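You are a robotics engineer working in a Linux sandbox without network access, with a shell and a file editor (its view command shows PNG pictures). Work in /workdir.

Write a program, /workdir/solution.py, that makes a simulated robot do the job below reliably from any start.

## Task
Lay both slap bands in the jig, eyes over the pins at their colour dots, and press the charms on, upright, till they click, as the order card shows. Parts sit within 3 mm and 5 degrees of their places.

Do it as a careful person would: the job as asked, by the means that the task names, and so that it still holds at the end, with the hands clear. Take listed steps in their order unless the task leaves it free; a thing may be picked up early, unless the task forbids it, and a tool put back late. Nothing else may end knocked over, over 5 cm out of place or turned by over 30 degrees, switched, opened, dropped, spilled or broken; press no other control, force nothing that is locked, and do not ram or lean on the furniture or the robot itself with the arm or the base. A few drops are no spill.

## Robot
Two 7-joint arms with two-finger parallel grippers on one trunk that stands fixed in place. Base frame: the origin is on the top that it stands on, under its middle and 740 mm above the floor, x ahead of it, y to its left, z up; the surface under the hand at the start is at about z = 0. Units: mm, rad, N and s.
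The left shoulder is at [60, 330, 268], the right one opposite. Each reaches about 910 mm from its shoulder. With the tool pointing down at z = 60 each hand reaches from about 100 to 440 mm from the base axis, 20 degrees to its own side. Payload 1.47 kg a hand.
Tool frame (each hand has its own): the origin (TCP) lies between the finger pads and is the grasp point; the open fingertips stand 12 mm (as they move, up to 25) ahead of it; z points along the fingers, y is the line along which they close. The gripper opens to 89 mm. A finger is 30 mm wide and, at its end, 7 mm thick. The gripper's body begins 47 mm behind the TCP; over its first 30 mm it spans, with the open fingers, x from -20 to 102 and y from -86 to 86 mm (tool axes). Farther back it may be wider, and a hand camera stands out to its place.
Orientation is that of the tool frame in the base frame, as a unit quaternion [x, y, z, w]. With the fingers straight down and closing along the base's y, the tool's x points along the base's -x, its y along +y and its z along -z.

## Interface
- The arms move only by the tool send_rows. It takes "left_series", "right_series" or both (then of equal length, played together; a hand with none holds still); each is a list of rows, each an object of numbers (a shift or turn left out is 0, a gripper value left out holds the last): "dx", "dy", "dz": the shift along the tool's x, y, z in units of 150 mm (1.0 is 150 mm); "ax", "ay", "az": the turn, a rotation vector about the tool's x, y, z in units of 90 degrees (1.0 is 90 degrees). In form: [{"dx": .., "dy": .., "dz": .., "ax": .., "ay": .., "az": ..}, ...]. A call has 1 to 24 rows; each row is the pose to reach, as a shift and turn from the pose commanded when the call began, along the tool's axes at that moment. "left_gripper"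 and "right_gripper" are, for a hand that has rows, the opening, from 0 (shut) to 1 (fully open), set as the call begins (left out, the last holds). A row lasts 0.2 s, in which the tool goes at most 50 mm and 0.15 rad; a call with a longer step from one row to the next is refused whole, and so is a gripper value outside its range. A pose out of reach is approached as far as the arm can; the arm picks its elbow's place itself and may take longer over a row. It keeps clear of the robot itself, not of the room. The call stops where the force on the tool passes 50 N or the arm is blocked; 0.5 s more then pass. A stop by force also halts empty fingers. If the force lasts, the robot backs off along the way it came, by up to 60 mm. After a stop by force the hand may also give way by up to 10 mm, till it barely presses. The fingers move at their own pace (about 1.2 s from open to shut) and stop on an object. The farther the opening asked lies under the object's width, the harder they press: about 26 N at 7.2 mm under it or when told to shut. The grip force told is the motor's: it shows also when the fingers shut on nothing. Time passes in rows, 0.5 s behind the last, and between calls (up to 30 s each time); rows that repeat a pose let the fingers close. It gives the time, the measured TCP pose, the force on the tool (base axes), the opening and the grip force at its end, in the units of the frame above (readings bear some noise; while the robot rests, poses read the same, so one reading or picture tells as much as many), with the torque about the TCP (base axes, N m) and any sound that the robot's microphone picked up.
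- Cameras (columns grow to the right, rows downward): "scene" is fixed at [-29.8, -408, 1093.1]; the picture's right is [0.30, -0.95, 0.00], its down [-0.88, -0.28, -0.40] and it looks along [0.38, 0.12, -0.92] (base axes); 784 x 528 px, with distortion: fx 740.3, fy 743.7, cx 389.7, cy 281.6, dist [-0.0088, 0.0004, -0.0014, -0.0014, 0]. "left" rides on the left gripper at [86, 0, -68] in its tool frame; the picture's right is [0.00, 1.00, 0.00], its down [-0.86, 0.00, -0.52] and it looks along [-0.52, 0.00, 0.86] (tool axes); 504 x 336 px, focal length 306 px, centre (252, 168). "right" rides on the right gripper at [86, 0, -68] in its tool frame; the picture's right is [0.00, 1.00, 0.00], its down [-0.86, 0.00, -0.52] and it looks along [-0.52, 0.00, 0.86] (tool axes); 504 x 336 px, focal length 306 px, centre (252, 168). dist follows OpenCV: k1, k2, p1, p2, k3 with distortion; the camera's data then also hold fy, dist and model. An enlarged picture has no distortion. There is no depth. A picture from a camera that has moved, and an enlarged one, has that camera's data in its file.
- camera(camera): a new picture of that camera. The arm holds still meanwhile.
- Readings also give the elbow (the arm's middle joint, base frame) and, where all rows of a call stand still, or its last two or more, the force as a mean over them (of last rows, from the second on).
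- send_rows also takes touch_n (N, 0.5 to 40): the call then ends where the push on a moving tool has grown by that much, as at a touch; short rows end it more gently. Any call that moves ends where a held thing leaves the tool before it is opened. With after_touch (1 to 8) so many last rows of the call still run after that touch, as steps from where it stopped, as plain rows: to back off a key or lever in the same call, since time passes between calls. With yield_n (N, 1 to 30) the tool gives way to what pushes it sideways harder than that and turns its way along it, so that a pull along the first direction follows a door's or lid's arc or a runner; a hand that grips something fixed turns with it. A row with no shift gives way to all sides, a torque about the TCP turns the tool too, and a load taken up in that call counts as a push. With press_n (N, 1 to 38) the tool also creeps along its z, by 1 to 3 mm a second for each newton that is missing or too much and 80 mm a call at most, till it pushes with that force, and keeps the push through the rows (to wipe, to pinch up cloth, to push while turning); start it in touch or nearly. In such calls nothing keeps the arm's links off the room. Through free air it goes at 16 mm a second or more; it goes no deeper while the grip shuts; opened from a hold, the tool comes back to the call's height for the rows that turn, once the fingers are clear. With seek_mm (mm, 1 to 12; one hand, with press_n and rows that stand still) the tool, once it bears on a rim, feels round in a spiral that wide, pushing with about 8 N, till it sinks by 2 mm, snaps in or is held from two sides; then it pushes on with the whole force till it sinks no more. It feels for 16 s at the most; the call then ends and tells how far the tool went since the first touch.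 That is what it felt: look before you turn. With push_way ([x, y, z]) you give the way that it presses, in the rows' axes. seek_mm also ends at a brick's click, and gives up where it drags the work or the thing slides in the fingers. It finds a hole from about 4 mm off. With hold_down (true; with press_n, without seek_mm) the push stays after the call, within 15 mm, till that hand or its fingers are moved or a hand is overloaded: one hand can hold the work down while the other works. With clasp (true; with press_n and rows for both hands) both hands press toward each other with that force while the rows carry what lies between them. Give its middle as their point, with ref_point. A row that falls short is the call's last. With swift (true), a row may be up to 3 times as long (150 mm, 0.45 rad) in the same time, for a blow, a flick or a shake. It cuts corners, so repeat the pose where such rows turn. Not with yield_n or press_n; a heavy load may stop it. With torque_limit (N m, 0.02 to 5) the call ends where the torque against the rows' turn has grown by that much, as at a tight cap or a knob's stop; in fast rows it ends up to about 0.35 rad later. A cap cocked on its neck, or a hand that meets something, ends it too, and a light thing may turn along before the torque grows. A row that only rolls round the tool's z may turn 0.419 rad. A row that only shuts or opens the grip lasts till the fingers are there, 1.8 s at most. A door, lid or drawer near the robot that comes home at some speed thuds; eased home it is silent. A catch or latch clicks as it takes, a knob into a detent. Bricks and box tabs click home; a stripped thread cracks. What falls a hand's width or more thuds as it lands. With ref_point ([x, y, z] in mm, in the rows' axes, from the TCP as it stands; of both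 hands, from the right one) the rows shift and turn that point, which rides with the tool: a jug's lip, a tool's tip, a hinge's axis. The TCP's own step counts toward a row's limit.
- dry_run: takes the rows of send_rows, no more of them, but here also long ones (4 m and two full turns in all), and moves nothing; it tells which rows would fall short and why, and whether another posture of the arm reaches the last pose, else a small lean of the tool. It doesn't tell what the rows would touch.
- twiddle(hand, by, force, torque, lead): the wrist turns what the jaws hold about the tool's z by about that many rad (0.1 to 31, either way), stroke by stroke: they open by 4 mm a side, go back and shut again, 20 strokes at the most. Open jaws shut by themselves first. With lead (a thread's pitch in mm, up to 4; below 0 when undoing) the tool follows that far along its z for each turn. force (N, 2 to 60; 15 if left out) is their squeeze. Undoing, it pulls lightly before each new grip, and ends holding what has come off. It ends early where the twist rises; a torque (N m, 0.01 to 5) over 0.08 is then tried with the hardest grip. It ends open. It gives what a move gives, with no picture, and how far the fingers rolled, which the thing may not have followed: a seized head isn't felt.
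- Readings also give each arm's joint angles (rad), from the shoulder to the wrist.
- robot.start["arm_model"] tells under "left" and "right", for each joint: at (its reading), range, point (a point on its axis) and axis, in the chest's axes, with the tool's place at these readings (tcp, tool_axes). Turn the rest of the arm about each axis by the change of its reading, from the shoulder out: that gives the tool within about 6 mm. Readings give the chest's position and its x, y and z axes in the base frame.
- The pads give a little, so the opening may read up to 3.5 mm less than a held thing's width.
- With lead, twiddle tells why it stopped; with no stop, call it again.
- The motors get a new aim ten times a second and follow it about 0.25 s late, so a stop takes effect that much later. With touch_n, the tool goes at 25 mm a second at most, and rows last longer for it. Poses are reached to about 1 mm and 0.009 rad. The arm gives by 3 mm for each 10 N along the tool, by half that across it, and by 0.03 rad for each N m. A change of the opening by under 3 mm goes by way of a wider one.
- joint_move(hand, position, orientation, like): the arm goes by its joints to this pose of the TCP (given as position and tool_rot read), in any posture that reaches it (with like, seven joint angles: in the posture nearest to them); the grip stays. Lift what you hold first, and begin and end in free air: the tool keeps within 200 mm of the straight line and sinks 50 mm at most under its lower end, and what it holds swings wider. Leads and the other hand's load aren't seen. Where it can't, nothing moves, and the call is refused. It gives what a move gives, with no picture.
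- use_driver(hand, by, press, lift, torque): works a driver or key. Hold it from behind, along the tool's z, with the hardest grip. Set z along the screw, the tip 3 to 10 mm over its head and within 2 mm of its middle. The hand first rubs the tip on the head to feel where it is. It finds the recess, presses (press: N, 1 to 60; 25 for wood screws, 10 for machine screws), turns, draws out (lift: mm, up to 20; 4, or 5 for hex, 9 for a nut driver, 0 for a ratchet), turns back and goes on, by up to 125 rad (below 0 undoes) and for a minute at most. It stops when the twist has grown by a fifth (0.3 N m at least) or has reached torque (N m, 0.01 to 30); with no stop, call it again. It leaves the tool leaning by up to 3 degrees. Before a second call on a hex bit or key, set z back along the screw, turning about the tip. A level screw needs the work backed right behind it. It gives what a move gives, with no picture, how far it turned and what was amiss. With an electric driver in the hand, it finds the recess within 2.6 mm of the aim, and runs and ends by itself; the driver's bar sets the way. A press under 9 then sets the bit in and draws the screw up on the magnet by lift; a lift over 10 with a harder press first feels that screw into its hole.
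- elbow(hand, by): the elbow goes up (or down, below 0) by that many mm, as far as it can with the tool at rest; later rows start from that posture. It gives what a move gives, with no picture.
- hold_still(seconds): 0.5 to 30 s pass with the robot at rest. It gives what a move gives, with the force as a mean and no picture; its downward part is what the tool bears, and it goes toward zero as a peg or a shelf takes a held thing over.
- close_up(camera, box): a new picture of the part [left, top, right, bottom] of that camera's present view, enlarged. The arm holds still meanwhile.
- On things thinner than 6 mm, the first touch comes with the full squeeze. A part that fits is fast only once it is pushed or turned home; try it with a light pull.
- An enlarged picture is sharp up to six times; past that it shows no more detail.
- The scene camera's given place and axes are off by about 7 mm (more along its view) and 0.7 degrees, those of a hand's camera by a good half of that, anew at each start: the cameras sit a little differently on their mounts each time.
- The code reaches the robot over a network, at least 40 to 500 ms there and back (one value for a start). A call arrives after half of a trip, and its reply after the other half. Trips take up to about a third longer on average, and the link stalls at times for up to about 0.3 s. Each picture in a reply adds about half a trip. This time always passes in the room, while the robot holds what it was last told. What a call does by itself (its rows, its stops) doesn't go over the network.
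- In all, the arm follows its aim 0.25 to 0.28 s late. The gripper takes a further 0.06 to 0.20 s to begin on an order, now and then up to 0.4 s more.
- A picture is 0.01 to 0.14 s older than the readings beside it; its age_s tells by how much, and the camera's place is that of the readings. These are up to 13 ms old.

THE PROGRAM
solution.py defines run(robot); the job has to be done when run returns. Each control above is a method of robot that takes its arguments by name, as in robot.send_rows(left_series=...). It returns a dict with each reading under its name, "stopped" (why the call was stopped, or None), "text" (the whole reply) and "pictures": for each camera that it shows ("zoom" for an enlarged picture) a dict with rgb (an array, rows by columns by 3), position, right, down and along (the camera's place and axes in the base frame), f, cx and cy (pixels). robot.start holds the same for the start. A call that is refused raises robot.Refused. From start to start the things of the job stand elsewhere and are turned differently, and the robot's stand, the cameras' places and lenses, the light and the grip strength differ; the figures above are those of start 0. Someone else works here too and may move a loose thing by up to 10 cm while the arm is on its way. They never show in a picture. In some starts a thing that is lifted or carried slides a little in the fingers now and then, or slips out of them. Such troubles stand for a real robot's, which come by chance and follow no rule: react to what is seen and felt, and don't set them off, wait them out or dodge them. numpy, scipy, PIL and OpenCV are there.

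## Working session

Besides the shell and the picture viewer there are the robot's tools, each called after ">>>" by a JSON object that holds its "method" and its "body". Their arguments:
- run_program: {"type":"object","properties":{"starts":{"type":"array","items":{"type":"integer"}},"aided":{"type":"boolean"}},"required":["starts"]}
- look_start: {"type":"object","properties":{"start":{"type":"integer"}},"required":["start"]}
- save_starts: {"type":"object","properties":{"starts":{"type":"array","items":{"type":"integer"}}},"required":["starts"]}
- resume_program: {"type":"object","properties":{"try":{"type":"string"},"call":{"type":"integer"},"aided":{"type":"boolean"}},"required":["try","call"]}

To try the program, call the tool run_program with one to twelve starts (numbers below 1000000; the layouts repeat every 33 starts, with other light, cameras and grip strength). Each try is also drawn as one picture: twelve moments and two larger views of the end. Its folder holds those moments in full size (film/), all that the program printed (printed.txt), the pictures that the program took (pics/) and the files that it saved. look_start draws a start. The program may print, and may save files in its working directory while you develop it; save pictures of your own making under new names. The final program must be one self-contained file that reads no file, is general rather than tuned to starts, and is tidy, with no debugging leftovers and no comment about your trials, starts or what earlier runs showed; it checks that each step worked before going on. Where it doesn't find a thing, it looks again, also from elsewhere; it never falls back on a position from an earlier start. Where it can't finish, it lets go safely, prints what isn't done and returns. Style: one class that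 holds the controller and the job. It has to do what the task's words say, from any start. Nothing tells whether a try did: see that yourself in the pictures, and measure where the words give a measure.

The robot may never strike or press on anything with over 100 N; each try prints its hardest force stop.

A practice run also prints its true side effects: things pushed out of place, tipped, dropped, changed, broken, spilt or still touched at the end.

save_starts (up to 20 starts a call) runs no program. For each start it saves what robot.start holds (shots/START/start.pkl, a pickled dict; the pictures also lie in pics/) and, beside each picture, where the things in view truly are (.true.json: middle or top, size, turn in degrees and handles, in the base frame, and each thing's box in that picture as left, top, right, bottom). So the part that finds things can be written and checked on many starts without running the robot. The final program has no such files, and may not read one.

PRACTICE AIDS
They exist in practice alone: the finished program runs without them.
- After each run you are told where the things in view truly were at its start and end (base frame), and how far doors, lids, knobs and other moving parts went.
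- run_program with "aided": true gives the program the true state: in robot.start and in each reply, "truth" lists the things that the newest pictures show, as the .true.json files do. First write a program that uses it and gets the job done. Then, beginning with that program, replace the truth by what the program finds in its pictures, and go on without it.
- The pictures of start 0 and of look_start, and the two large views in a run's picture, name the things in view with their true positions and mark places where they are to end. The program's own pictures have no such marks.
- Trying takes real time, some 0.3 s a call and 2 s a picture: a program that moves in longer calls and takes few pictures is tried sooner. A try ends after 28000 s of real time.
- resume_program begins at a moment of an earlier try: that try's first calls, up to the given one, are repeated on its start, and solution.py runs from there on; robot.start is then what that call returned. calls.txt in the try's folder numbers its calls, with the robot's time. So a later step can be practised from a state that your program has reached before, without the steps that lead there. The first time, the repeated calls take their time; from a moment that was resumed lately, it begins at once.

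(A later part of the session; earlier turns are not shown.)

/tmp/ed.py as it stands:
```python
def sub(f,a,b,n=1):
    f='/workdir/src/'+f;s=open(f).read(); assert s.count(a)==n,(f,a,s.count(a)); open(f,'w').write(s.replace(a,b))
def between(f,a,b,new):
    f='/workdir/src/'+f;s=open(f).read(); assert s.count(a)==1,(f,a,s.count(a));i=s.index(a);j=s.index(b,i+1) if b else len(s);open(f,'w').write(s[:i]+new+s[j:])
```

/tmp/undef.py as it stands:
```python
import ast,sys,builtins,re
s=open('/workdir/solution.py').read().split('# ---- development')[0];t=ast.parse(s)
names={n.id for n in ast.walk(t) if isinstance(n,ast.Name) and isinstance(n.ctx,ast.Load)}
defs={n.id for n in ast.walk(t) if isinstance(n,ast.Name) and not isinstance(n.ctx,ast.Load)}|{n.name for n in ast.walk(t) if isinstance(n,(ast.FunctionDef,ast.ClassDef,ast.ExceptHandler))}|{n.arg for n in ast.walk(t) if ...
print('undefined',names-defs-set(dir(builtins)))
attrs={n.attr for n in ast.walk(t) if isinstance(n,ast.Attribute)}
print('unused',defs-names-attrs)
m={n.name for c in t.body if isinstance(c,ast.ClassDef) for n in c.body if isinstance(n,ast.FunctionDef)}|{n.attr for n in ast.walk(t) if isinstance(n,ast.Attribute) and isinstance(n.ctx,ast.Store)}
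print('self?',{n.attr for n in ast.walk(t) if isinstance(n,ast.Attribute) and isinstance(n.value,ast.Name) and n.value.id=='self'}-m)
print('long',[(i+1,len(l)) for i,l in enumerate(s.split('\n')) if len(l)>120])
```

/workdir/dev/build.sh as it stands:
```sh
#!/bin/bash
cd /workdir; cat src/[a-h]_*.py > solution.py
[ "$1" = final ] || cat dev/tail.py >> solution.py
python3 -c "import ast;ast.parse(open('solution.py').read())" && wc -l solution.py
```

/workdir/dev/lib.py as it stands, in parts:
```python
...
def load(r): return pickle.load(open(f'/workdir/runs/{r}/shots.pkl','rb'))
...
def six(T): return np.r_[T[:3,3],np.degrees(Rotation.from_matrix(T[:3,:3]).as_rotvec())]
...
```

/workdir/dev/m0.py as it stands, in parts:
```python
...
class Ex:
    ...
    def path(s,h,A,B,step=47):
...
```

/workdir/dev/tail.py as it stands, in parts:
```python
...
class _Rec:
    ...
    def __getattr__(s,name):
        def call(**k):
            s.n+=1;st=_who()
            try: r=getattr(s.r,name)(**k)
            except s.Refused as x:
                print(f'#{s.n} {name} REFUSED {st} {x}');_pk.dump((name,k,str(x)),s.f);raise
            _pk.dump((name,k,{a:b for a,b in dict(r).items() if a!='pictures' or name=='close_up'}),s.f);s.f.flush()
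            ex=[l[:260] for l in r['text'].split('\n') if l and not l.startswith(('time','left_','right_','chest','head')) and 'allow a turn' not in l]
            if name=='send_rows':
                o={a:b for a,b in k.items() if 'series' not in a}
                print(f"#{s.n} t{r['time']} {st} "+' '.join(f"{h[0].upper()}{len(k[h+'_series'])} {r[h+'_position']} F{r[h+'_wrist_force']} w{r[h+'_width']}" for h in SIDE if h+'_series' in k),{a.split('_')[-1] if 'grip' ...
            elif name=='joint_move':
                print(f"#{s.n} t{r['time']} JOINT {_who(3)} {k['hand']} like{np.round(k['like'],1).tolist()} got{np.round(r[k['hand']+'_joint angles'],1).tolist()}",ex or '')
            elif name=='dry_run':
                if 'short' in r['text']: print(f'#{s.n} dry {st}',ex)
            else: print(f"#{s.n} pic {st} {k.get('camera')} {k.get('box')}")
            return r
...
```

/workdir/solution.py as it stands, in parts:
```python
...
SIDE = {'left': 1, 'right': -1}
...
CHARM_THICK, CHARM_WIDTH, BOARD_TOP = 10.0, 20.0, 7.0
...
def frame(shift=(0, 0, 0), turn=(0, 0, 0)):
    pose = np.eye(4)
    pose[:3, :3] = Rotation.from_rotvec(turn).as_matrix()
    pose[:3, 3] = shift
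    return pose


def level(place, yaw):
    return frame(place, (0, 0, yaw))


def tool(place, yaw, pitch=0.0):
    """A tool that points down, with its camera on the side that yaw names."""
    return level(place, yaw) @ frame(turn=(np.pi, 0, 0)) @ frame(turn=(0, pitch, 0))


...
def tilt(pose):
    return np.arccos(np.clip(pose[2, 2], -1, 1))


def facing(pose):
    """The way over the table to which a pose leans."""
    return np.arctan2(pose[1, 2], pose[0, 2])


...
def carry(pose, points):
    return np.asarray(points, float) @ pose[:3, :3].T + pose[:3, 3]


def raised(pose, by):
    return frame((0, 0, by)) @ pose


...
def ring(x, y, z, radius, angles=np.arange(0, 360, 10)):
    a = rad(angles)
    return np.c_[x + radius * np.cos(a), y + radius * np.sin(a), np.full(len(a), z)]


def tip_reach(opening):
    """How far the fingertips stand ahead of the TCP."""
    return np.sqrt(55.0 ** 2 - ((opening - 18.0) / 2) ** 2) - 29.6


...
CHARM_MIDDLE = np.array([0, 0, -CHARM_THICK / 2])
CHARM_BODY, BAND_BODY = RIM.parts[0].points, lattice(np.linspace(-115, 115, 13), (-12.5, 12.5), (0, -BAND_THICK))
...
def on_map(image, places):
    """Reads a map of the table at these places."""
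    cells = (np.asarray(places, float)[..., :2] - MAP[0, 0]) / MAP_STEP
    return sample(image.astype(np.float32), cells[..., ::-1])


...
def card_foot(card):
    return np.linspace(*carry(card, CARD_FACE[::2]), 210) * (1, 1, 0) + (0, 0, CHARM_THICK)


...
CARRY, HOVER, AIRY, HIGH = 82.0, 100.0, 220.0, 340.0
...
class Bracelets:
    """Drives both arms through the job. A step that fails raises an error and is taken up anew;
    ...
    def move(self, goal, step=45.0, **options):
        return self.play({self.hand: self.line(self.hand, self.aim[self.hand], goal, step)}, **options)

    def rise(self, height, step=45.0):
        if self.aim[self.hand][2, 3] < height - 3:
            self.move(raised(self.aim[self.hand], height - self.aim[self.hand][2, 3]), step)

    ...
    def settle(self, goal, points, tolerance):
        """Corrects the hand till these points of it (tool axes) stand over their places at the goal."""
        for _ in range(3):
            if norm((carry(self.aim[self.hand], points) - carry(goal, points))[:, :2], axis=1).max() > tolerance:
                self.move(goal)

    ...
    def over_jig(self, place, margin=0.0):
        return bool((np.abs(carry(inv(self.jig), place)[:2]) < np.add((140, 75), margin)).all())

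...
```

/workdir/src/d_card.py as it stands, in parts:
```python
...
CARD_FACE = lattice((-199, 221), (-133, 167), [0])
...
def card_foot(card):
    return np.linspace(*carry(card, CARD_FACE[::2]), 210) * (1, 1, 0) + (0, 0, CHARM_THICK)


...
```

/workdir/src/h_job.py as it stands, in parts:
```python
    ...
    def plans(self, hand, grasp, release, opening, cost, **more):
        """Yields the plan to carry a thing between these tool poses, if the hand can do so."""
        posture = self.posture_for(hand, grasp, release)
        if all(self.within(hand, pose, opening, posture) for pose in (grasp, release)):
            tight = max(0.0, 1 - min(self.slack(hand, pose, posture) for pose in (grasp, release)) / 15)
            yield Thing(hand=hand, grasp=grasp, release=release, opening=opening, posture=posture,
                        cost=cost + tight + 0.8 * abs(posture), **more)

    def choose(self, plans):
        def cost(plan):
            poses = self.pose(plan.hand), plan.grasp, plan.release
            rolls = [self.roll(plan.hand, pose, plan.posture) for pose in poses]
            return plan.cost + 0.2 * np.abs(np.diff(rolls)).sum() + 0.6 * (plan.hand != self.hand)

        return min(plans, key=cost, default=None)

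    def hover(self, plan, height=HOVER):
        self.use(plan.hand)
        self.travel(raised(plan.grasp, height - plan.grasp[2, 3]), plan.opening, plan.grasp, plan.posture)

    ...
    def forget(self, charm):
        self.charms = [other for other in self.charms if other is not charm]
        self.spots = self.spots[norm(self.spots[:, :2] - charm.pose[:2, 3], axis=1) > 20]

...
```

```bash
cd /workdir; sed -n 270,323p runs/031_start24/log.txt | cut -c1-200
```

```text
#243 t269.6 JOINT _next/travel/take_posture left like[-0.6, -0.3, -0.0, 2.4, 0.0, 0.9, -2.2] got[-0.6, -0.6, -0.0, 2.6, -0.0, 1.2, -2.1] 
#245 t273.6 _next/travel L16 [463.7, -119.9, 88.4] F[0.9, 0.3, 0.0] w20.0  
#246 t275.7 _run_code/_next L7 [502.8, -113.5, 49.7] F[0.5, 0.4, 0.1] w20.0  
#247 t278.1 _run_code/_next L8 [503.2, -113.7, 29.4] F[0.4, 0.3, 0.4] w20.0 {'touch_n': 3.0} 
#248 t279.4 _next/grip L1 [503.2, -113.9, 29.6] F[-0.1, 0.0, -0.7] w31.4 {'gripper': 0.36} 
#249 t281.4 _run_code/_next L7 [473.3, -118.7, 109.4] F[-0.6, -0.2, 0.5] w31.4  
HOOK left 1 [ 518. -112.   10.]
#251 t283.6 search/look_down_on L6 [530.5, -105.6, 259.1] F[0.6, -0.2, 0.3] w88.8 {'gripper': 1.0} 
#252 pic search/look_down_on left [0, 0, 504, 336]
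#253 pic search/scan left [190, 0, 288, 66]
#254 pic search/scan left [218, 83, 309, 144]
   charm 1 510.7 -113.3 8.4 y-101.56 t0.0 s0.988 k0.989 [ 0.21 -0.25]
#256 t290.1 hover/travel L20 [338.1, 203.2, 102.5] F[0.0, 1.1, -0.2] w32.2 {'gripper': 0.36} 
#257 t291.0 hover/travel L1 [334.6, 208.5, 99.6] F[0.5, -0.3, -0.3] w32.2 {'gripper': 0.36} 
#258 pic _next/measure_charm left [178, 117, 346, 229]
   charm 7 327.6 207.7 19.0 y-11.28 t0.0 s0.992 k1.039 [0.17 0.01]
#259 t292.7 _next/take L3 [333.3, 206.6, 48.3] F[0.2, -0.8, -0.7] w32.2 {'gripper': 0.36} 
#260 t294.6 _next/take L6 [334.0, 207.9, 35.5] F[0.3, 0.2, 0.4] w32.2 {'touch_n': 5.0} 
#261 t296.6 take/grip L1 [334.1, 207.9, 35.6] F[0.6, 0.3, -0.1] w19.7 {'gripper': 0.13} 
#263 t301.5 _next/travel L20 [453.1, -21.9, 128.6] F[0.0, 0.6, -0.2] w19.7  
#264 t303.2 _next/travel L5 [480.4, -76.6, 139.3] F[-0.6, 0.0, 0.9] w19.7  
#265 t305.3 _run_code/_next L7 [521.6, -70.9, 99.5] F[-1.0, 0.5, 0.7] w19.7  
#266 t307.6 _run_code/_next L8 [520.2, -71.0, 78.3] F[-0.3, 0.2, 0.1] w19.7 {'touch_n': 3.0} 
#267 t308.9 _next/grip L1 [520.2, -71.0, 78.4] F[-0.5, -0.2, 0.0] w31.9 {'gripper': 0.36} 
#268 t311.0 _run_code/_next L7 [490.7, -74.8, 158.7] F[-0.1, 0.3, -0.6] w31.9  
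HOOK left 2 [513. -72.  10.]
#270 t313.1 search/look_down_on L6 [523.9, -66.5, 257.3] F[0.0, 0.5, 0.7] w88.9 {'gripper': 1.0} 
#271 pic search/look_down_on left [0, 0, 504, 336]
#272 pic search/scan left [227, 66, 320, 127]
   FALLEN 1 [471.8 -75.1   9.4] tilt177 facing101 marks 0.00 -0.574
#273 pic search/scan left [169, 0, 268, 66]
#274 pic search/scan left [152, 0, 251, 66]
#276 t319.8 hover/travel L20 [332.0, 75.5, 103.2] F[1.3, -0.5, 0.5] w31.8 {'gripper': 0.36} 
#277 t320.7 hover/travel L1 [328.3, 78.1, 100.5] F[0.2, 0.4, 0.0] w31.8 {'gripper': 0.36} 
#278 pic _next/measure_charm left [175, 112, 343, 224]
   charm 4 321.7 79.4 16.2 y44.79 t0.0 s0.990 k1.054 [-0.08  0.2 ]
#279 t322.4 _next/take L3 [329.4, 79.2, 49.8] F[0.1, 0.1, -0.2] w31.8 {'gripper': 0.36} 
#280 t324.3 _next/take L6 [328.9, 79.9, 35.8] F[0.4, 0.0, -0.1] w31.8 {'touch_n': 5.0} 
#281 t326.1 take/grip L1 [328.6, 79.4, 35.7] F[-0.7, 0.6, -0.6] w19.6 {'gripper': 0.13} 
#283 t331.0 _next/travel L20 [447.9, -105.3, 108.1] F[0.5, 0.3, -0.1] w19.6  
#284 t332.7 _next/travel L5 [477.3, -148.7, 114.3] F[0.3, -0.3, -0.2] w19.6  
#285 t334.8 _run_code/_next L7 [517.4, -142.7, 73.5] F[0.0, 0.0, 1.0] w19.6  
#286 t337.1 _run_code/_next L8 [517.5, -142.6, 54.9] F[-0.3, 0.0, -0.4] w19.6 {'touch_n': 3.0} 
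#287 t338.4 _next/grip L1 [517.4, -142.6, 54.9] F[0.0, -0.9, 0.2] w31.7 {'gripper': 0.36} 
#288 t340.4 _run_code/_next L7 [487.7, -145.8, 135.5] F[-0.8, -0.2, 1.0] w31.7  
HOOK left 3 [ 522. -142.   10.]
#290 t342.7 search/look_down_on L6 [531.1, -135.6, 256.2] F[-0.3, -0.2, 0.5] w89.0 {'gripper': 1.0} 
#291 pic search/look_down_on left [0, 0, 504, 336]
#292 pic search/scan left [217, 85, 308, 145]
   charm 4 513.3 -141.7 -0.5 y-56.64 t0.0 s0.992 k1.097 [ 0.1  -0.35]
   charm 1 510.3 -113.3 8.9 y-101.75 t9.9 s0.988 k0.973 [-0.07  0.27]
#293 pic search/scan left [218, 0, 316, 65]
#294 pic search/scan left [236, 26, 332, 90]
   plan_charm NONE cpu0.1
```

```bash
cd /tmp; cat > e4.py <<'EOF'
from ed import *
between('h_job.py','    def rake(self, charm):','    def bring_charm','''    def rake_plans(self, top, stroke):
        """Ways to bring the shut fingertips a little over this point and on by the stroke."""
        shifts = np.vstack([(0, 0, 0)] + [ring(0, 0, 0, by, np.arange(0, 360, 45)) for by in (4, 8)])
        for yaw, lean, shift in product(rad(np.arange(0, 360, 20)), rad([0, 15, -15, 30, -30]), shifts):
            edge = frame(turn=(lean, 0, 0)) @ frame((0, -7 * np.sign(lean), -tip_reach(0)))
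            start = tool(top + shift + (0, 0, 14), yaw) @ edge
            for hand in SIDE:
                yield from self.plans(hand, start, frame(stroke) @ start, 1.0, 4 * abs(lean) + norm(shift) / 8)

    def rake(self, charm):
        """Draws a charm that the fingers cannot get round into the open, with the fingertips on its top."""
        top = np.r_[carry(charm.pose, CHARM_MIDDLE)[:2], carry(charm.pose, CHARM_BODY)[:, 2].max()]
        stroke = max(ring(0, 0, 0, 40), key=lambda way: on_map(self.room, [top + way / 2, top + way]).sum())
        plan = None if self.over_jig(top) else self.choose(self.rake_plans(top, stroke))
        if plan is None:
            raise LookupError('no hand gets at the charm')
        self.hover(plan)
        self.forget(charm)
        self.leads.append(plan.release)
        self.move(plan.grasp, 30)
        self.settle(plan.grasp, [(0, 0, 0)], 1.2)
        self.move(raised(plan.grasp, -22), 2, touch_n=3.0)
        self.move(frame(stroke) @ self.aim[self.hand], 2.5, press_n=3.0, push_way=(-plan.grasp[2, :3]).tolist())
        self.rise(HOVER)

''')
EOF
python3 e4.py; cd /workdir; dev/build.sh; python3 /tmp/undef.py; cat dev/x_foot.py >> solution.py; cat > /tmp/t_rake.py <<'EOF'
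import sys,time; sys.path.insert(0,'/workdir/dev')
from lib import *
d=pickle.load(open('/tmp/rake24.pkl','rb'))
B=Bracelets.__new__(Bracelets);B.card=d['card'];B.room=d['room'];B.jig=d['jig'];B.base=d['base'];B.barred=[];B.hand='left'
B.pose=lambda h=None: tool((400,0,200),0)
foot=card_foot(B.card);out=level((0,0,0),facing(B.card))[:3,0];al=(foot[-1]-foot[0])/norm(foot[-1]-foot[0])
tests=[d['pose'][:3,3],foot[30]+(0,0,10),foot[200]+out*5,foot[0]-al*8-out*10,foot[0]-al*8-out*60,foot[-1]+al*8-out*20,foot[0]-al*20-out*40]
for top in tests:
    stroke = max(ring(0, 0, 0, 40), key=lambda way: on_map(B.room, [top + way / 2, top + way]).sum())
    t=time.time();p=B.choose(B.rake_plans(top,stroke))
    print(top,stroke,None if p is None else (p.hand,round(p.cost,2),six(p.grasp),np.degrees(np.pi-tilt(p.grasp))),round(time.time()-t,1))
EOF
python3 /tmp/t_rake.py
```

```text
2071 solution.py
undefined set()
unused {None, '_', '__init__'}
self? set()
long []
[ 511.98 -142.93   10.  ] [-20.   -34.64   0.  ] ('left', np.float64(0.5), array([ 509.16, -145.76,   48.66,  137.89, -115.7 ,   -0.  ]), np.float64(0.0)) 0.4
[510.73 -52.28  20.  ] [-39.39  -6.95   0.  ] ('left', np.float64(1.0), array([ 505.07,  -57.94,   58.66,  137.89, -115.7 ,   -0.  ]), np.float64(0.0)) 0.4
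[ 549.62 -391.74   10.  ] [-39.39  -6.95   0.  ] ('right', np.float64(1.0), array([ 543.96, -397.4 ,   48.66,  137.89, -115.7 ,   -0.  ]), np.float64(0.0)) 0.3
[511.87  16.79  10.  ] [ 6.95 39.39  0.  ] ('left', np.float64(3.09), array([502.19,  27.25,  48.86, 142.09,  51.72,  13.86]), np.float64(29.999999999999993)) 0.5
[561.41  23.56  10.  ] [-6.95 39.39  0.  ] None 0.4
[ 577.74 -414.22   10.  ] [  6.95 -39.39   0.  ] None 0.3
[540.06  32.75  10.  ] [-6.95 39.39  0.  ] ('left', np.float64(3.09), array([532.26,  44.3 ,  48.86, 148.02,  26.1 ,   6.99]), np.float64(29.999999999999993)) 0.4
```

```bash
cd /tmp; python3 - <<'EOF'
from ed import *
sub('h_job.py','rad([0, 15, -15, 30, -30]), shifts)','rad(np.arange(-45, 46, 15)), shifts)')
EOF
cd /workdir; dev/build.sh; python3 /tmp/undef.py; cat dev/x_foot.py >> solution.py; python3 /tmp/t_rake.py | cut -c1-200
```

```text
2071 solution.py
undefined set()
unused {None, '__init__', '_'}
self? set()
long []
[ 511.98 -142.93   10.  ] [-20.   -34.64   0.  ] ('left', np.float64(0.5), array([ 509.16, -145.76,   48.66,  137.89, -115.7 ,   -0.  ]), np.float64(0.0)) 0.6
[510.73 -52.28  20.  ] [-39.39  -6.95   0.  ] ('left', np.float64(1.0), array([ 505.07,  -57.94,   58.66,  137.89, -115.7 ,   -0.  ]), np.float64(0.0)) 0.6
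[ 549.62 -391.74   10.  ] [-39.39  -6.95   0.  ] ('right', np.float64(1.0), array([ 543.96, -397.4 ,   48.66,  137.89, -115.7 ,   -0.  ]), np.float64(0.0)) 0.5
[511.87  16.79  10.  ] [ 6.95 39.39  0.  ] ('left', np.float64(3.09), array([502.19,  27.25,  48.86, 142.09,  51.72,  13.86]), np.float64(29.999999999999993)) 0.6
[561.41  23.56  10.  ] [-6.95 39.39  0.  ] None 0.6
[ 577.74 -414.22   10.  ] [  6.95 -39.39   0.  ] None 0.4
[540.06  32.75  10.  ] [-6.95 39.39  0.  ] ('left', np.float64(3.09), array([532.26,  44.3 ,  48.86, 148.02,  26.1 ,   6.99]), np.float64(29.999999999999993)) 0.6
```

>>> {"method": "run_program", "body": {"starts": [24,57,11]}}

```text
start 24: the program ran to its end; ended at 943 s after 755 calls; force stops 0; side effects: none; picture: runs/032_start24/film.png
truly, at the start (base frame, mm): band jig middle [323.0, -167.0, 14.0], turned -19.0 degrees; slap band middle [192.0, 132.0, 18.0], turned -52.0 degrees; slap band middle [198.0, -452.0, 18.0], turned -113.0 degrees; heart charm middle [501.0, -545.0, 5.0], turned -163.0 degrees; letter m charm middle [437.0, 200.0, 5.0], turned 70.0 degrees; letter a charm middle [477.0, -491.0, 5.0], turned -173.0 degrees; letter m charm middle [384.0, 212.0, 12.0], turned 170.0 degrees; letter a charm middle [290.0, -497.0, 9.0], turned -151.0 degrees; letter n charm middle [400.0, 10.0, 12.0], turned -115.0 degrees; heart charm middle [453.0, -448.0, 5.0], turned 50.0 degrees; star charm middle [321.0, 130.0, 12.0], turned -58.0 degrees; letter b charm middle [398.0, -650.0, 5.0], turned 172.0 degrees; letter r charm middle [467.0, 31.0, 5.0], turned 74.0 degrees; letter a charm middle [325.0, -450.0, 12.0], turned -68.0 degrees; letter v charm middle [327.0, 208.0, 12.0], turned -11.0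 degrees; letter o charm middle [358.0, -413.0, 12.0], turned -89.0 degrees
truly, at the end (base frame, mm): band jig middle [323.0, -167.0, 14.0], turned -19.0 degrees; slap band middle [335.0, -133.0, 22.0], turned -19.0 degrees; slap band middle [311.0, -201.0, 22.0], turned -19.0 degrees; heart charm middle [422.0, -163.0, 28.0], turned -18.0 degrees; letter m charm middle [343.0, -136.0, 28.0], turned -19.0 degrees; letter a charm middle [316.0, -126.0, 28.0], turned -19.0 degrees; letter m charm middle [290.0, -117.0, 28.0], turned -19.0 degrees; letter a charm middle [369.0, -145.0, 28.0], turned -19.0 degrees; letter n charm middle [395.0, -154.0, 28.0], turned 161.0 degrees; heart charm middle [263.0, -108.0, 28.0], turned -20.0 degrees; star charm middle [398.0, -231.0, 28.0], turned -91.0 degrees; letter b charm middle [266.0, -185.0, 28.0], turned -20.0 degrees; letter r charm middle [292.0, -194.0, 28.0], turned -19.0 degrees; letter a charm middle [319.0, -203.0, 28.0], turned -20.0 degrees; letter v charm middle [345.0, -213.0, 28.0], turned -18.0 degrees; letter o charm middle [372.0, -222.0, 28.0], turned -19.0 degrees
Setback: type list doesn't define __round__ method
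Setback: type list doesn't define __round__ method
Setback: the thing is not in the fingers
Setback: the thing slipped out of the fingers
Setback: type list doesn't define __round__ method
Setback: no hand can take this charm to its stud
Setback: type list doesn't define __round__ method
Both bands are laid and all charms are on.
real 1158 sim 943.1

start 57: the program ran to its end; ended at 1267 s after 910 calls; force stops 0; side effects: none; picture: runs/032_start57/film.png
truly, at the start (base frame, mm): band jig middle [323.0, -167.0, 14.0], turned -19.0 degrees; slap band middle [192.0, 132.0, 18.0], turned -52.0 degrees; slap band middle [198.0, -452.0, 18.0], turned -113.0 degrees; heart charm middle [501.0, -545.0, 5.0], turned -163.0 degrees; letter m charm middle [437.0, 200.0, 5.0], turned 70.0 degrees; letter a charm middle [477.0, -491.0, 5.0], turned -173.0 degrees; letter m charm middle [384.0, 212.0, 12.0], turned 170.0 degrees; letter a charm middle [290.0, -497.0, 9.0], turned -151.0 degrees; letter n charm middle [400.0, 10.0, 12.0], turned -115.0 degrees; heart charm middle [453.0, -448.0, 5.0], turned 50.0 degrees; star charm middle [321.0, 130.0, 12.0], turned -58.0 degrees; letter b charm middle [398.0, -650.0, 5.0], turned 172.0 degrees; letter r charm middle [467.0, 31.0, 5.0], turned 74.0 degrees; letter a charm middle [325.0, -450.0, 12.0], turned -68.0 degrees; letter v charm middle [327.0, 208.0, 12.0], turned -11.0 degrees; letter o charm middle [358.0, -413.0, 12.0], turned -89.0 degrees
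truly, at the end (base frame, mm): band jig middle [323.0, -167.0, 14.0], turned -19.0 degrees; slap band middle [335.0, -133.0, 22.0], turned -19.0 degrees; slap band middle [311.0, -201.0, 22.0], turned -19.0 degrees; heart charm middle [422.0, -163.0, 28.0], turned -18.0 degrees; letter m charm middle [343.0, -135.0, 28.0], turned -19.0 degrees; letter a charm middle [316.0, -126.0, 28.0], turned -20.0 degrees; letter m charm middle [290.0, -117.0, 28.0], turned -19.0 degrees; letter a charm middle [369.0, -145.0, 28.0], turned -18.0 degrees; letter n charm middle [395.0, -154.0, 28.0], turned 162.0 degrees; heart charm middle [263.0, -108.0, 28.0], turned -20.0 degrees; star charm middle [398.0, -231.0, 28.0], turned -92.0 degrees; letter b charm middle [266.0, -185.0, 28.0], turned -19.0 degrees; letter r charm middle [293.0, -194.0, 28.0], turned -19.0 degrees; letter a charm middle [319.0, -203.0, 28.0], turned -20.0 degrees; letter v charm middle [345.0, -213.0, 28.0], turned -20.0 degrees; letter o charm middle [372.0, -222.0, 28.0], turned -20.0 degrees
Setback: type list doesn't define __round__ method
Setback: type list doesn't define __round__ method
Setback: type list doesn't define __round__ method
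Setback: the thing is not in the fingers
Setback: type list doesn't define __round__ method
Both bands are laid and all charms are on.
real 1488 sim 1267.4

start 11: the program ran to its end; ended at 988 s after 944 calls; force stops 0; side effects: none; picture: runs/032_start11/film.png
truly, at the start (base frame, mm): band jig middle [303.0, -250.0, 14.0], turned -90.0 degrees; slap band middle [146.0, -23.0, 18.0], turned -110.0 degrees; slap band middle [134.0, -531.0, 18.0], turned -110.0 degrees; heart charm middle [455.0, -719.0, 5.0], turned 61.0 degrees; letter m charm middle [577.0, 70.0, 5.0], turned 154.0 degrees; letter a charm middle [362.0, -608.0, 12.0], turned -32.0 degrees; letter m charm middle [507.0, 55.0, 5.0], turned 76.0 degrees; letter a charm middle [285.0, -594.0, 12.0], turned 17.0 degrees; letter n charm middle [442.0, -109.0, 5.0], turned 94.0 degrees; heart charm middle [432.0, -377.0, 5.0], turned -132.0 degrees; star charm middle [312.0, 52.0, 12.0], turned 30.0 degrees; letter b charm middle [292.0, -646.0, 12.0], turned -25.0 degrees; letter r charm middle [512.0, 97.0, 5.0], turned 94.0 degrees; letter a charm middle [300.0, -522.0, 12.0], turned -173.0 degrees; letter v charm middle [345.0, 137.0, 12.0], turned -178.0 degrees; letter o charm middle [252.0, -477.0, 5.0], turned 148.0 degrees
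truly, at the end (base frame, mm): band jig middle [303.0, -250.0, 14.0], turned -90.0 degrees; slap band middle [339.0, -249.0, 22.0], turned -90.0 degrees; slap band middle [267.0, -250.0, 22.0], turned -90.0 degrees; heart charm middle [339.0, -341.0, 28.0], turned -90.0 degrees; letter m charm middle [339.0, -201.0, 28.0], turned -90.0 degrees; letter a charm middle [267.0, -258.0, 28.0], turned -89.0 degrees; letter m charm middle [339.0, -257.0, 28.0], turned -90.0 degrees; letter a charm middle [339.0, -285.0, 28.0], turned -90.0 degrees; letter n charm middle [339.0, -313.0, 28.0], turned 90.0 degrees; heart charm middle [339.0, -173.0, 28.0], turned -90.0 degrees; star charm middle [267.0, -174.0, 28.0], turned 54.0 degrees; letter b charm middle [267.0, -202.0, 28.0], turned -90.0 degrees; letter r charm middle [267.0, -230.0, 28.0], turned -90.0 degrees; letter a charm middle [339.0, -229.0, 28.0], turned -91.0 degrees; letter v charm middle [267.0, -286.0, 28.0], turned -91.0 degrees; letter o charm middle [267.0, -314.0, 28.0], turned -88.0 degrees
Setback: the fingers came down on something
Setback: the charm has turned in the fingers
Setback: no hand can take this charm to its stud
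Setback: type list doesn't define __round__ method
Setback: the thing slipped out of the fingers
Setback: the thing slipped out of the fingers
Setback: the thing slipped out of the fingers
Setback: type list doesn't define __round__ method
Both bands are laid and all charms are on.
real 1305 sim 987.9
```

```bash
cd /workdir; cp solution.py /tmp/sol032.py; sed -i "s/else a:round(b,2) for a,b in o.items()/else a:np.round(b,2).tolist() for a,b in o.items()/" dev/tail.py; for s in 24 57 11; do echo == $s; grep -n "/rake .*touch_n" -A22 runs/032_start$s/log.txt | grep -v "pic \|Traceback\|File \|\^\^\|return \|print(\|self\.\|TypeError\|--" | cut -c1-170 | awk '/rake/{n=0} n++<7' ; done | head -90
```

```text
== 24
377:#332 t393.8 bring_charm/rake L13 [506.8, -108.0, 34.4] F[0.0, -0.3, -0.2] w0.3 {'touch_n': 3.0} ["stopped in row 11 (left hand): the force on the tool changed by as m
455:#364 t436.8 bring_charm/rake L12 [505.7, -74.9, 34.4] F[-0.4, 1.1, 0.6] w0.0 {'touch_n': 3.0} ["stopped in row 10 (left hand): the force on the tool changed by as muc
949:#663 t816.7 right_charm/rake R13 [520.3, -157.2, 43.8] F[-0.3, 0.5, 0.8] w0.1 {'touch_n': 3.0} ["stopped in row 11 (right hand): the force on the tool changed by as m
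1005:#682 t846.9 bring_charm/rake L12 [503.2, -166.6, 34.6] F[-0.3, 1.6, 0.3] w0.0 {'touch_n': 3.0} ["stopped in row 9 (left hand): the force on the tool changed by as mu
== 57
351:#320 t417.9 bring_charm/rake L12 [512.8, -110.1, 34.4] F[0.1, 0.6, 0.5] w0.0 {'touch_n': 3.0} ["stopped in row 10 (left hand): the force on the tool changed by as muc
822:#605 t814.6 right_charm/rake R13 [523.3, -147.1, 44.1] F[-0.4, 0.4, 0.7] w0.2 {'touch_n': 3.0} ["stopped in row 11 (right hand): the force on the tool changed by as m
878:#627 t849.4 right_charm/rake R12 [508.9, -150.4, 34.1] F[-0.1, 0.5, 0.3] w0.0 {'touch_n': 3.0} ["stopped in row 9 (right hand): the force on the tool changed by as mu
1080:#795 t1104.1 right_charm/rake R13 [568.4, -408.4, 45.2] F[0.2, -1.3, 0.1] w0.0 {'touch_n': 3.0} ["stopped in row 6 (right hand): the force on the tool changed by as 
== 11
516:#438 t479.2 bring_charm/rake L12 [503.3, -118.3, 38.2] F[-0.4, 0.0, 0.2] w0.1 {'touch_n': 3.0} ["stopped in row 8 (left hand): the force on the tool changed by as muc
927:#701 t783.7 right_charm/rake R12 [494.0, 1.7, 41.2] F[-0.1, -0.6, -0.4] w0.0 {'touch_n': 3.0} ["stopped in row 8 (right hand): the force on the tool changed by as muc
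```

```bash
cd /workdir; f(){ sed -n "$2,$3p" runs/032_start$1/log.txt | grep -v "Traceback\|File \|\^\^\|^    [a-z]\|TypeError\|^$" | cut -c1-190; echo ...; }; f 24 370 420; f 24 945 1040; f 57 1072 1125; f 11 922 965
```

```text
   refit 395.4 -155.1 33.4 y161.25 t0.5 d[-0.2 -0.1  0.2] s0.78 like0.99 [1.0, 1.0, 0.4]
   refit 395.4 -155.1 33.4 y161.39 t0.5 d[-0.2  0.1  0.2] s0.78 like0.99 [1.0, 1.0, 0.4]
   refit 395.4 -155.1 33.4 y161.22 t0.5 d[-0.2 -0.1  0.2] s0.78 like0.99 [1.0, 1.0, 0.4]
   measure_on_stud slot5 d3 askew0.36 off[ 0.4 -0.2] clickedTrue cpu0.1
   plan_charm NONE cpu0.1
#330 t389.4 hover/travel L13 [506.0, -107.7, 99.2] F[0.4, 0.5, 0.2] w0.3 {'gripper': 0.01} 
#331 t390.7 bring_charm/rake L3 [505.6, -106.8, 49.0] F[-0.3, 0.4, 0.3] w0.3  
#332 t393.8 bring_charm/rake L13 [506.8, -108.0, 34.4] F[0.0, -0.3, -0.2] w0.3 {'touch_n': 3.0} ["stopped in row 11 (left hand): the force on the tool changed by as much as was asked; the co
Setback: type list doesn't define __round__ method
#334 t399.5 recover/rise L3 [468.4, -93.8, 98.9] F[0.2, 0.6, 0.7] w0.3  
#336 t401.4 search/look_down_on L5 [469.2, -81.5, 258.5] F[-0.7, -0.4, 0.2] w88.1 {'gripper': 1.0} 
#337 pic search/look_down_on left [0, 0, 504, 336]
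#338 pic search/scan left [205, 94, 295, 154]
   charm 1 506.8 -70.6 -0.4 y-13.52 t0.0 s0.987 k1.013 [-0.3  -1.33]
   charm 1 477.5 -96.7 7.1 y-100.73 t0.0 s0.988 k0.992 [-0.03 -0.06]
#339 pic search/scan left [246, 8, 343, 73]
   charm 3 392.5 -155.9 24.3 y-19.42 t14.9 s0.987 k0.987 [-0.28  0.18]
#340 pic search/scan left [236, 39, 330, 102]
...
   refit 265.2 -184.5 33.9 y-19.94 t0.9 d[0.1 0.2 0.9] s0.87 like0.99 [1.0, 1.0, 1.0, 1.0, 0.3]
   measure_on_stud slot8 d5 askew-0.44 off[-0.   0.1] clickedTrue cpu0.2
#661 t812.4 hover/travel R9 [519.2, -157.0, 99.8] F[-1.0, 0.7, -1.2] w0.1 {'gripper': 0.01} 
#662 t813.8 right_charm/rake R3 [519.8, -157.0, 58.8] F[-0.1, -0.2, 0.1] w0.1  
#663 t816.7 right_charm/rake R13 [520.3, -157.2, 43.8] F[-0.3, 0.5, 0.8] w0.1 {'touch_n': 3.0} ["stopped in row 11 (right hand): the force on the tool changed by as much as was asked; the co
Setback: type list doesn't define __round__ method
#665 t822.2 recover/rise R3 [494.1, -187.4, 95.9] F[-0.5, 0.6, -0.2] w0.1  
#667 t824.1 search/look_down_on R5 [494.2, -200.8, 257.7] F[0.5, 0.0, -0.2] w88.5 {'gripper': 1.0} 
#668 pic search/look_down_on right [0, 0, 504, 336]
#669 pic search/scan right [136, 148, 222, 205]
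   charm 4 396.4 -232.2 31.7 y125.08 t0.0 s0.989 k1.044 [0.06 0.04]
#670 pic search/scan right [213, 77, 305, 138]
   charm 7 501.5 -166.2 11.8 y-31.65 t0.0 s0.988 k1.042 [-0.01  0.01]
#671 pic search/scan right [67, 123, 155, 182]
   charm 2 319.5 -203.0 37.7 y-19.89 t0.0 s0.989 k0.964 [ 0.15 -0.01]
   charm 8 370.6 -222.2 34.0 y-19.53 t0.0 s0.986 k1.045 [0.09 0.03]
   plan_charm d7 left p0 cost4.7 RELAY 494.2 -166.4 30.2 y-179.31 t0.0 > 251.3 161.3 29.0 y-41.40 t0.0 cpu0.1
#673 t831.4 use/park R20 [116.9, -712.1, 297.0] F[-0.5, -1.2, 0.0] w88.5  
#674 t832.4 use/park R1 [110.1, -721.0, 297.7] F[-0.1, 0.2, 1.2] w88.5  
#676 t837.5 hover/travel L20 [366.6, 122.4, 163.6] F[0.3, -0.3, 0.2] w31.5 {'gripper': 0.36} 
#677 t840.3 hover/travel L10 [491.1, -168.2, 97.1] F[0.3, -0.1, 0.2] w31.5 {'gripper': 0.36} 
#678 pic bring_charm/measure_charm left [177, 117, 345, 229]
   charm 7 501.9 -166.2 11.6 y-31.63 t0.0 s0.991 k1.043 [-0.07 -0.13]
Setback: no hand can take this charm to its stud
   plan_charm NONE cpu0.1
#680 t843.0 hover/travel L2 [503.1, -165.4, 101.2] F[0.2, 0.9, 0.3] w0.0 {'gripper': 0.01} 
#681 t844.3 bring_charm/rake L3 [502.7, -165.9, 48.3] F[0.2, 1.4, -0.8] w0.0  
#682 t846.9 bring_charm/rake L12 [503.2, -166.6, 34.6] F[-0.3, 1.6, 0.3] w0.0 {'touch_n': 3.0} ["stopped in row 9 (left hand): the force on the tool changed by as much as was asked; the comm
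Setback: type list doesn't define __round__ method
#684 t852.6 recover/rise L3 [489.3, -204.7, 98.7] F[-0.3, 0.6, 0.4] w0.0  
...
#785 pic search/scan right [211, 90, 301, 150]
#786 pic search/scan right [90, 44, 183, 106]
#787 pic search/scan right [103, 137, 190, 195]
#788 pic search/scan right [109, 26, 204, 89]
#790 t1095.4 travel/take_posture R7 [297.1, -496.1, 219.3] F[0.0, -0.1, -0.1] w88.7  
#791 t1097.8 JOINT hover/travel/take_posture right like[-0.6, -0.3, -0.0, 2.4, 0.0, 0.9, -1.9] got[-0.6, -0.6, -0.0, 2.6, -0.0, 1.2, -1.9] 
#793 t1100.7 hover/travel R8 [567.0, -406.1, 102.1] F[-0.2, 0.1, 0.2] w0.0 {'gripper': 0.01} 
#794 t1102.1 right_charm/rake R3 [568.9, -408.5, 53.7] F[1.4, -0.1, -1.1] w0.0  
#795 t1104.1 right_charm/rake R13 [568.4, -408.4, 45.2] F[0.2, -1.3, 0.1] w0.0 {'touch_n': 3.0} ["stopped in row 6 (right hand): the force on the tool changed by as much as was asked; the co
Setback: type list doesn't define __round__ method
#797 t1109.9 recover/rise R3 [567.7, -447.7, 78.8] F[-0.5, -0.8, 0.1] w0.0  
#799 t1112.4 search/look_down_on R7 [567.9, -461.6, 255.9] F[-0.7, 0.4, -0.4] w88.8 {'gripper': 1.0} 
#800 pic search/look_down_on right [0, 0, 504, 336]
#801 pic search/scan right [151, 46, 245, 109]
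   FALLEN 1 [ 508.2 -395.1    2.8] tilt163 facing174 marks 0.00 -0.330
#802 pic search/scan right [56, 37, 151, 100]
#803 pic search/scan right [70, 118, 158, 177]
#804 pic search/scan right [73, 142, 160, 199]
#805 pic search/scan right [59, 62, 152, 124]
#806 pic search/scan right [66, 98, 156, 158]
#808 t1120.0 right_charm/look_down_on R11 [502.1, -389.4, 116.4] F[0.3, -0.6, -0.4] w88.8 {'gripper': 1.0} 
...
#695 pic search/scan right [256, 70, 346, 131]
#696 pic search/scan right [240, 110, 328, 169]
#697 pic search/scan right [109, 181, 193, 237]
#699 t780.3 hover/travel R17 [493.5, 1.5, 99.7] F[-0.5, 0.9, 0.0] w0.0 {'gripper': 0.01} 
#700 t781.5 right_charm/rake R3 [493.8, 1.0, 53.1] F[0.2, -0.1, 0.0] w0.0  
#701 t783.7 right_charm/rake R12 [494.0, 1.7, 41.2] F[-0.1, -0.6, -0.4] w0.0 {'touch_n': 3.0} ["stopped in row 8 (right hand): the force on the tool changed by as much as was asked; the comm
Setback: type list doesn't define __round__ method
#703 t789.1 recover/rise R3 [454.1, 0.7, 81.2] F[-0.7, 0.7, 0.0] w0.0  
#705 t792.6 search/look_down_on R8 [447.3, -10.1, 258.9] F[-0.6, -0.7, 0.4] w89.0 {'gripper': 1.0} 
#706 pic search/look_down_on right [0, 0, 504, 336]
#707 pic search/scan right [159, 142, 244, 199]
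...
```

```bash
cd /tmp; python3 - <<'EOF'
from ed import *
sub('d_card.py','''    return np.linspace(*carry(card, CARD_FACE[::2]), 210) * (1, 1, 0) + (0, 0, CHARM_THICK)''','''    """Points along the card's lower edge, short of its corners."""
    return np.linspace(*carry(card, CARD_FACE[::2]), 210)[9:-9] * (1, 1, 0) + (0, 0, CHARM_THICK)''')
EOF
cd /workdir; dev/build.sh; python3 /tmp/undef.py; rm -rf src_v10; cp -r src src_v10; cp solution.py /tmp/sol033.py
```

```text
2072 solution.py
undefined set()
unused {None, '__init__', '_'}
self? set()
long []
```

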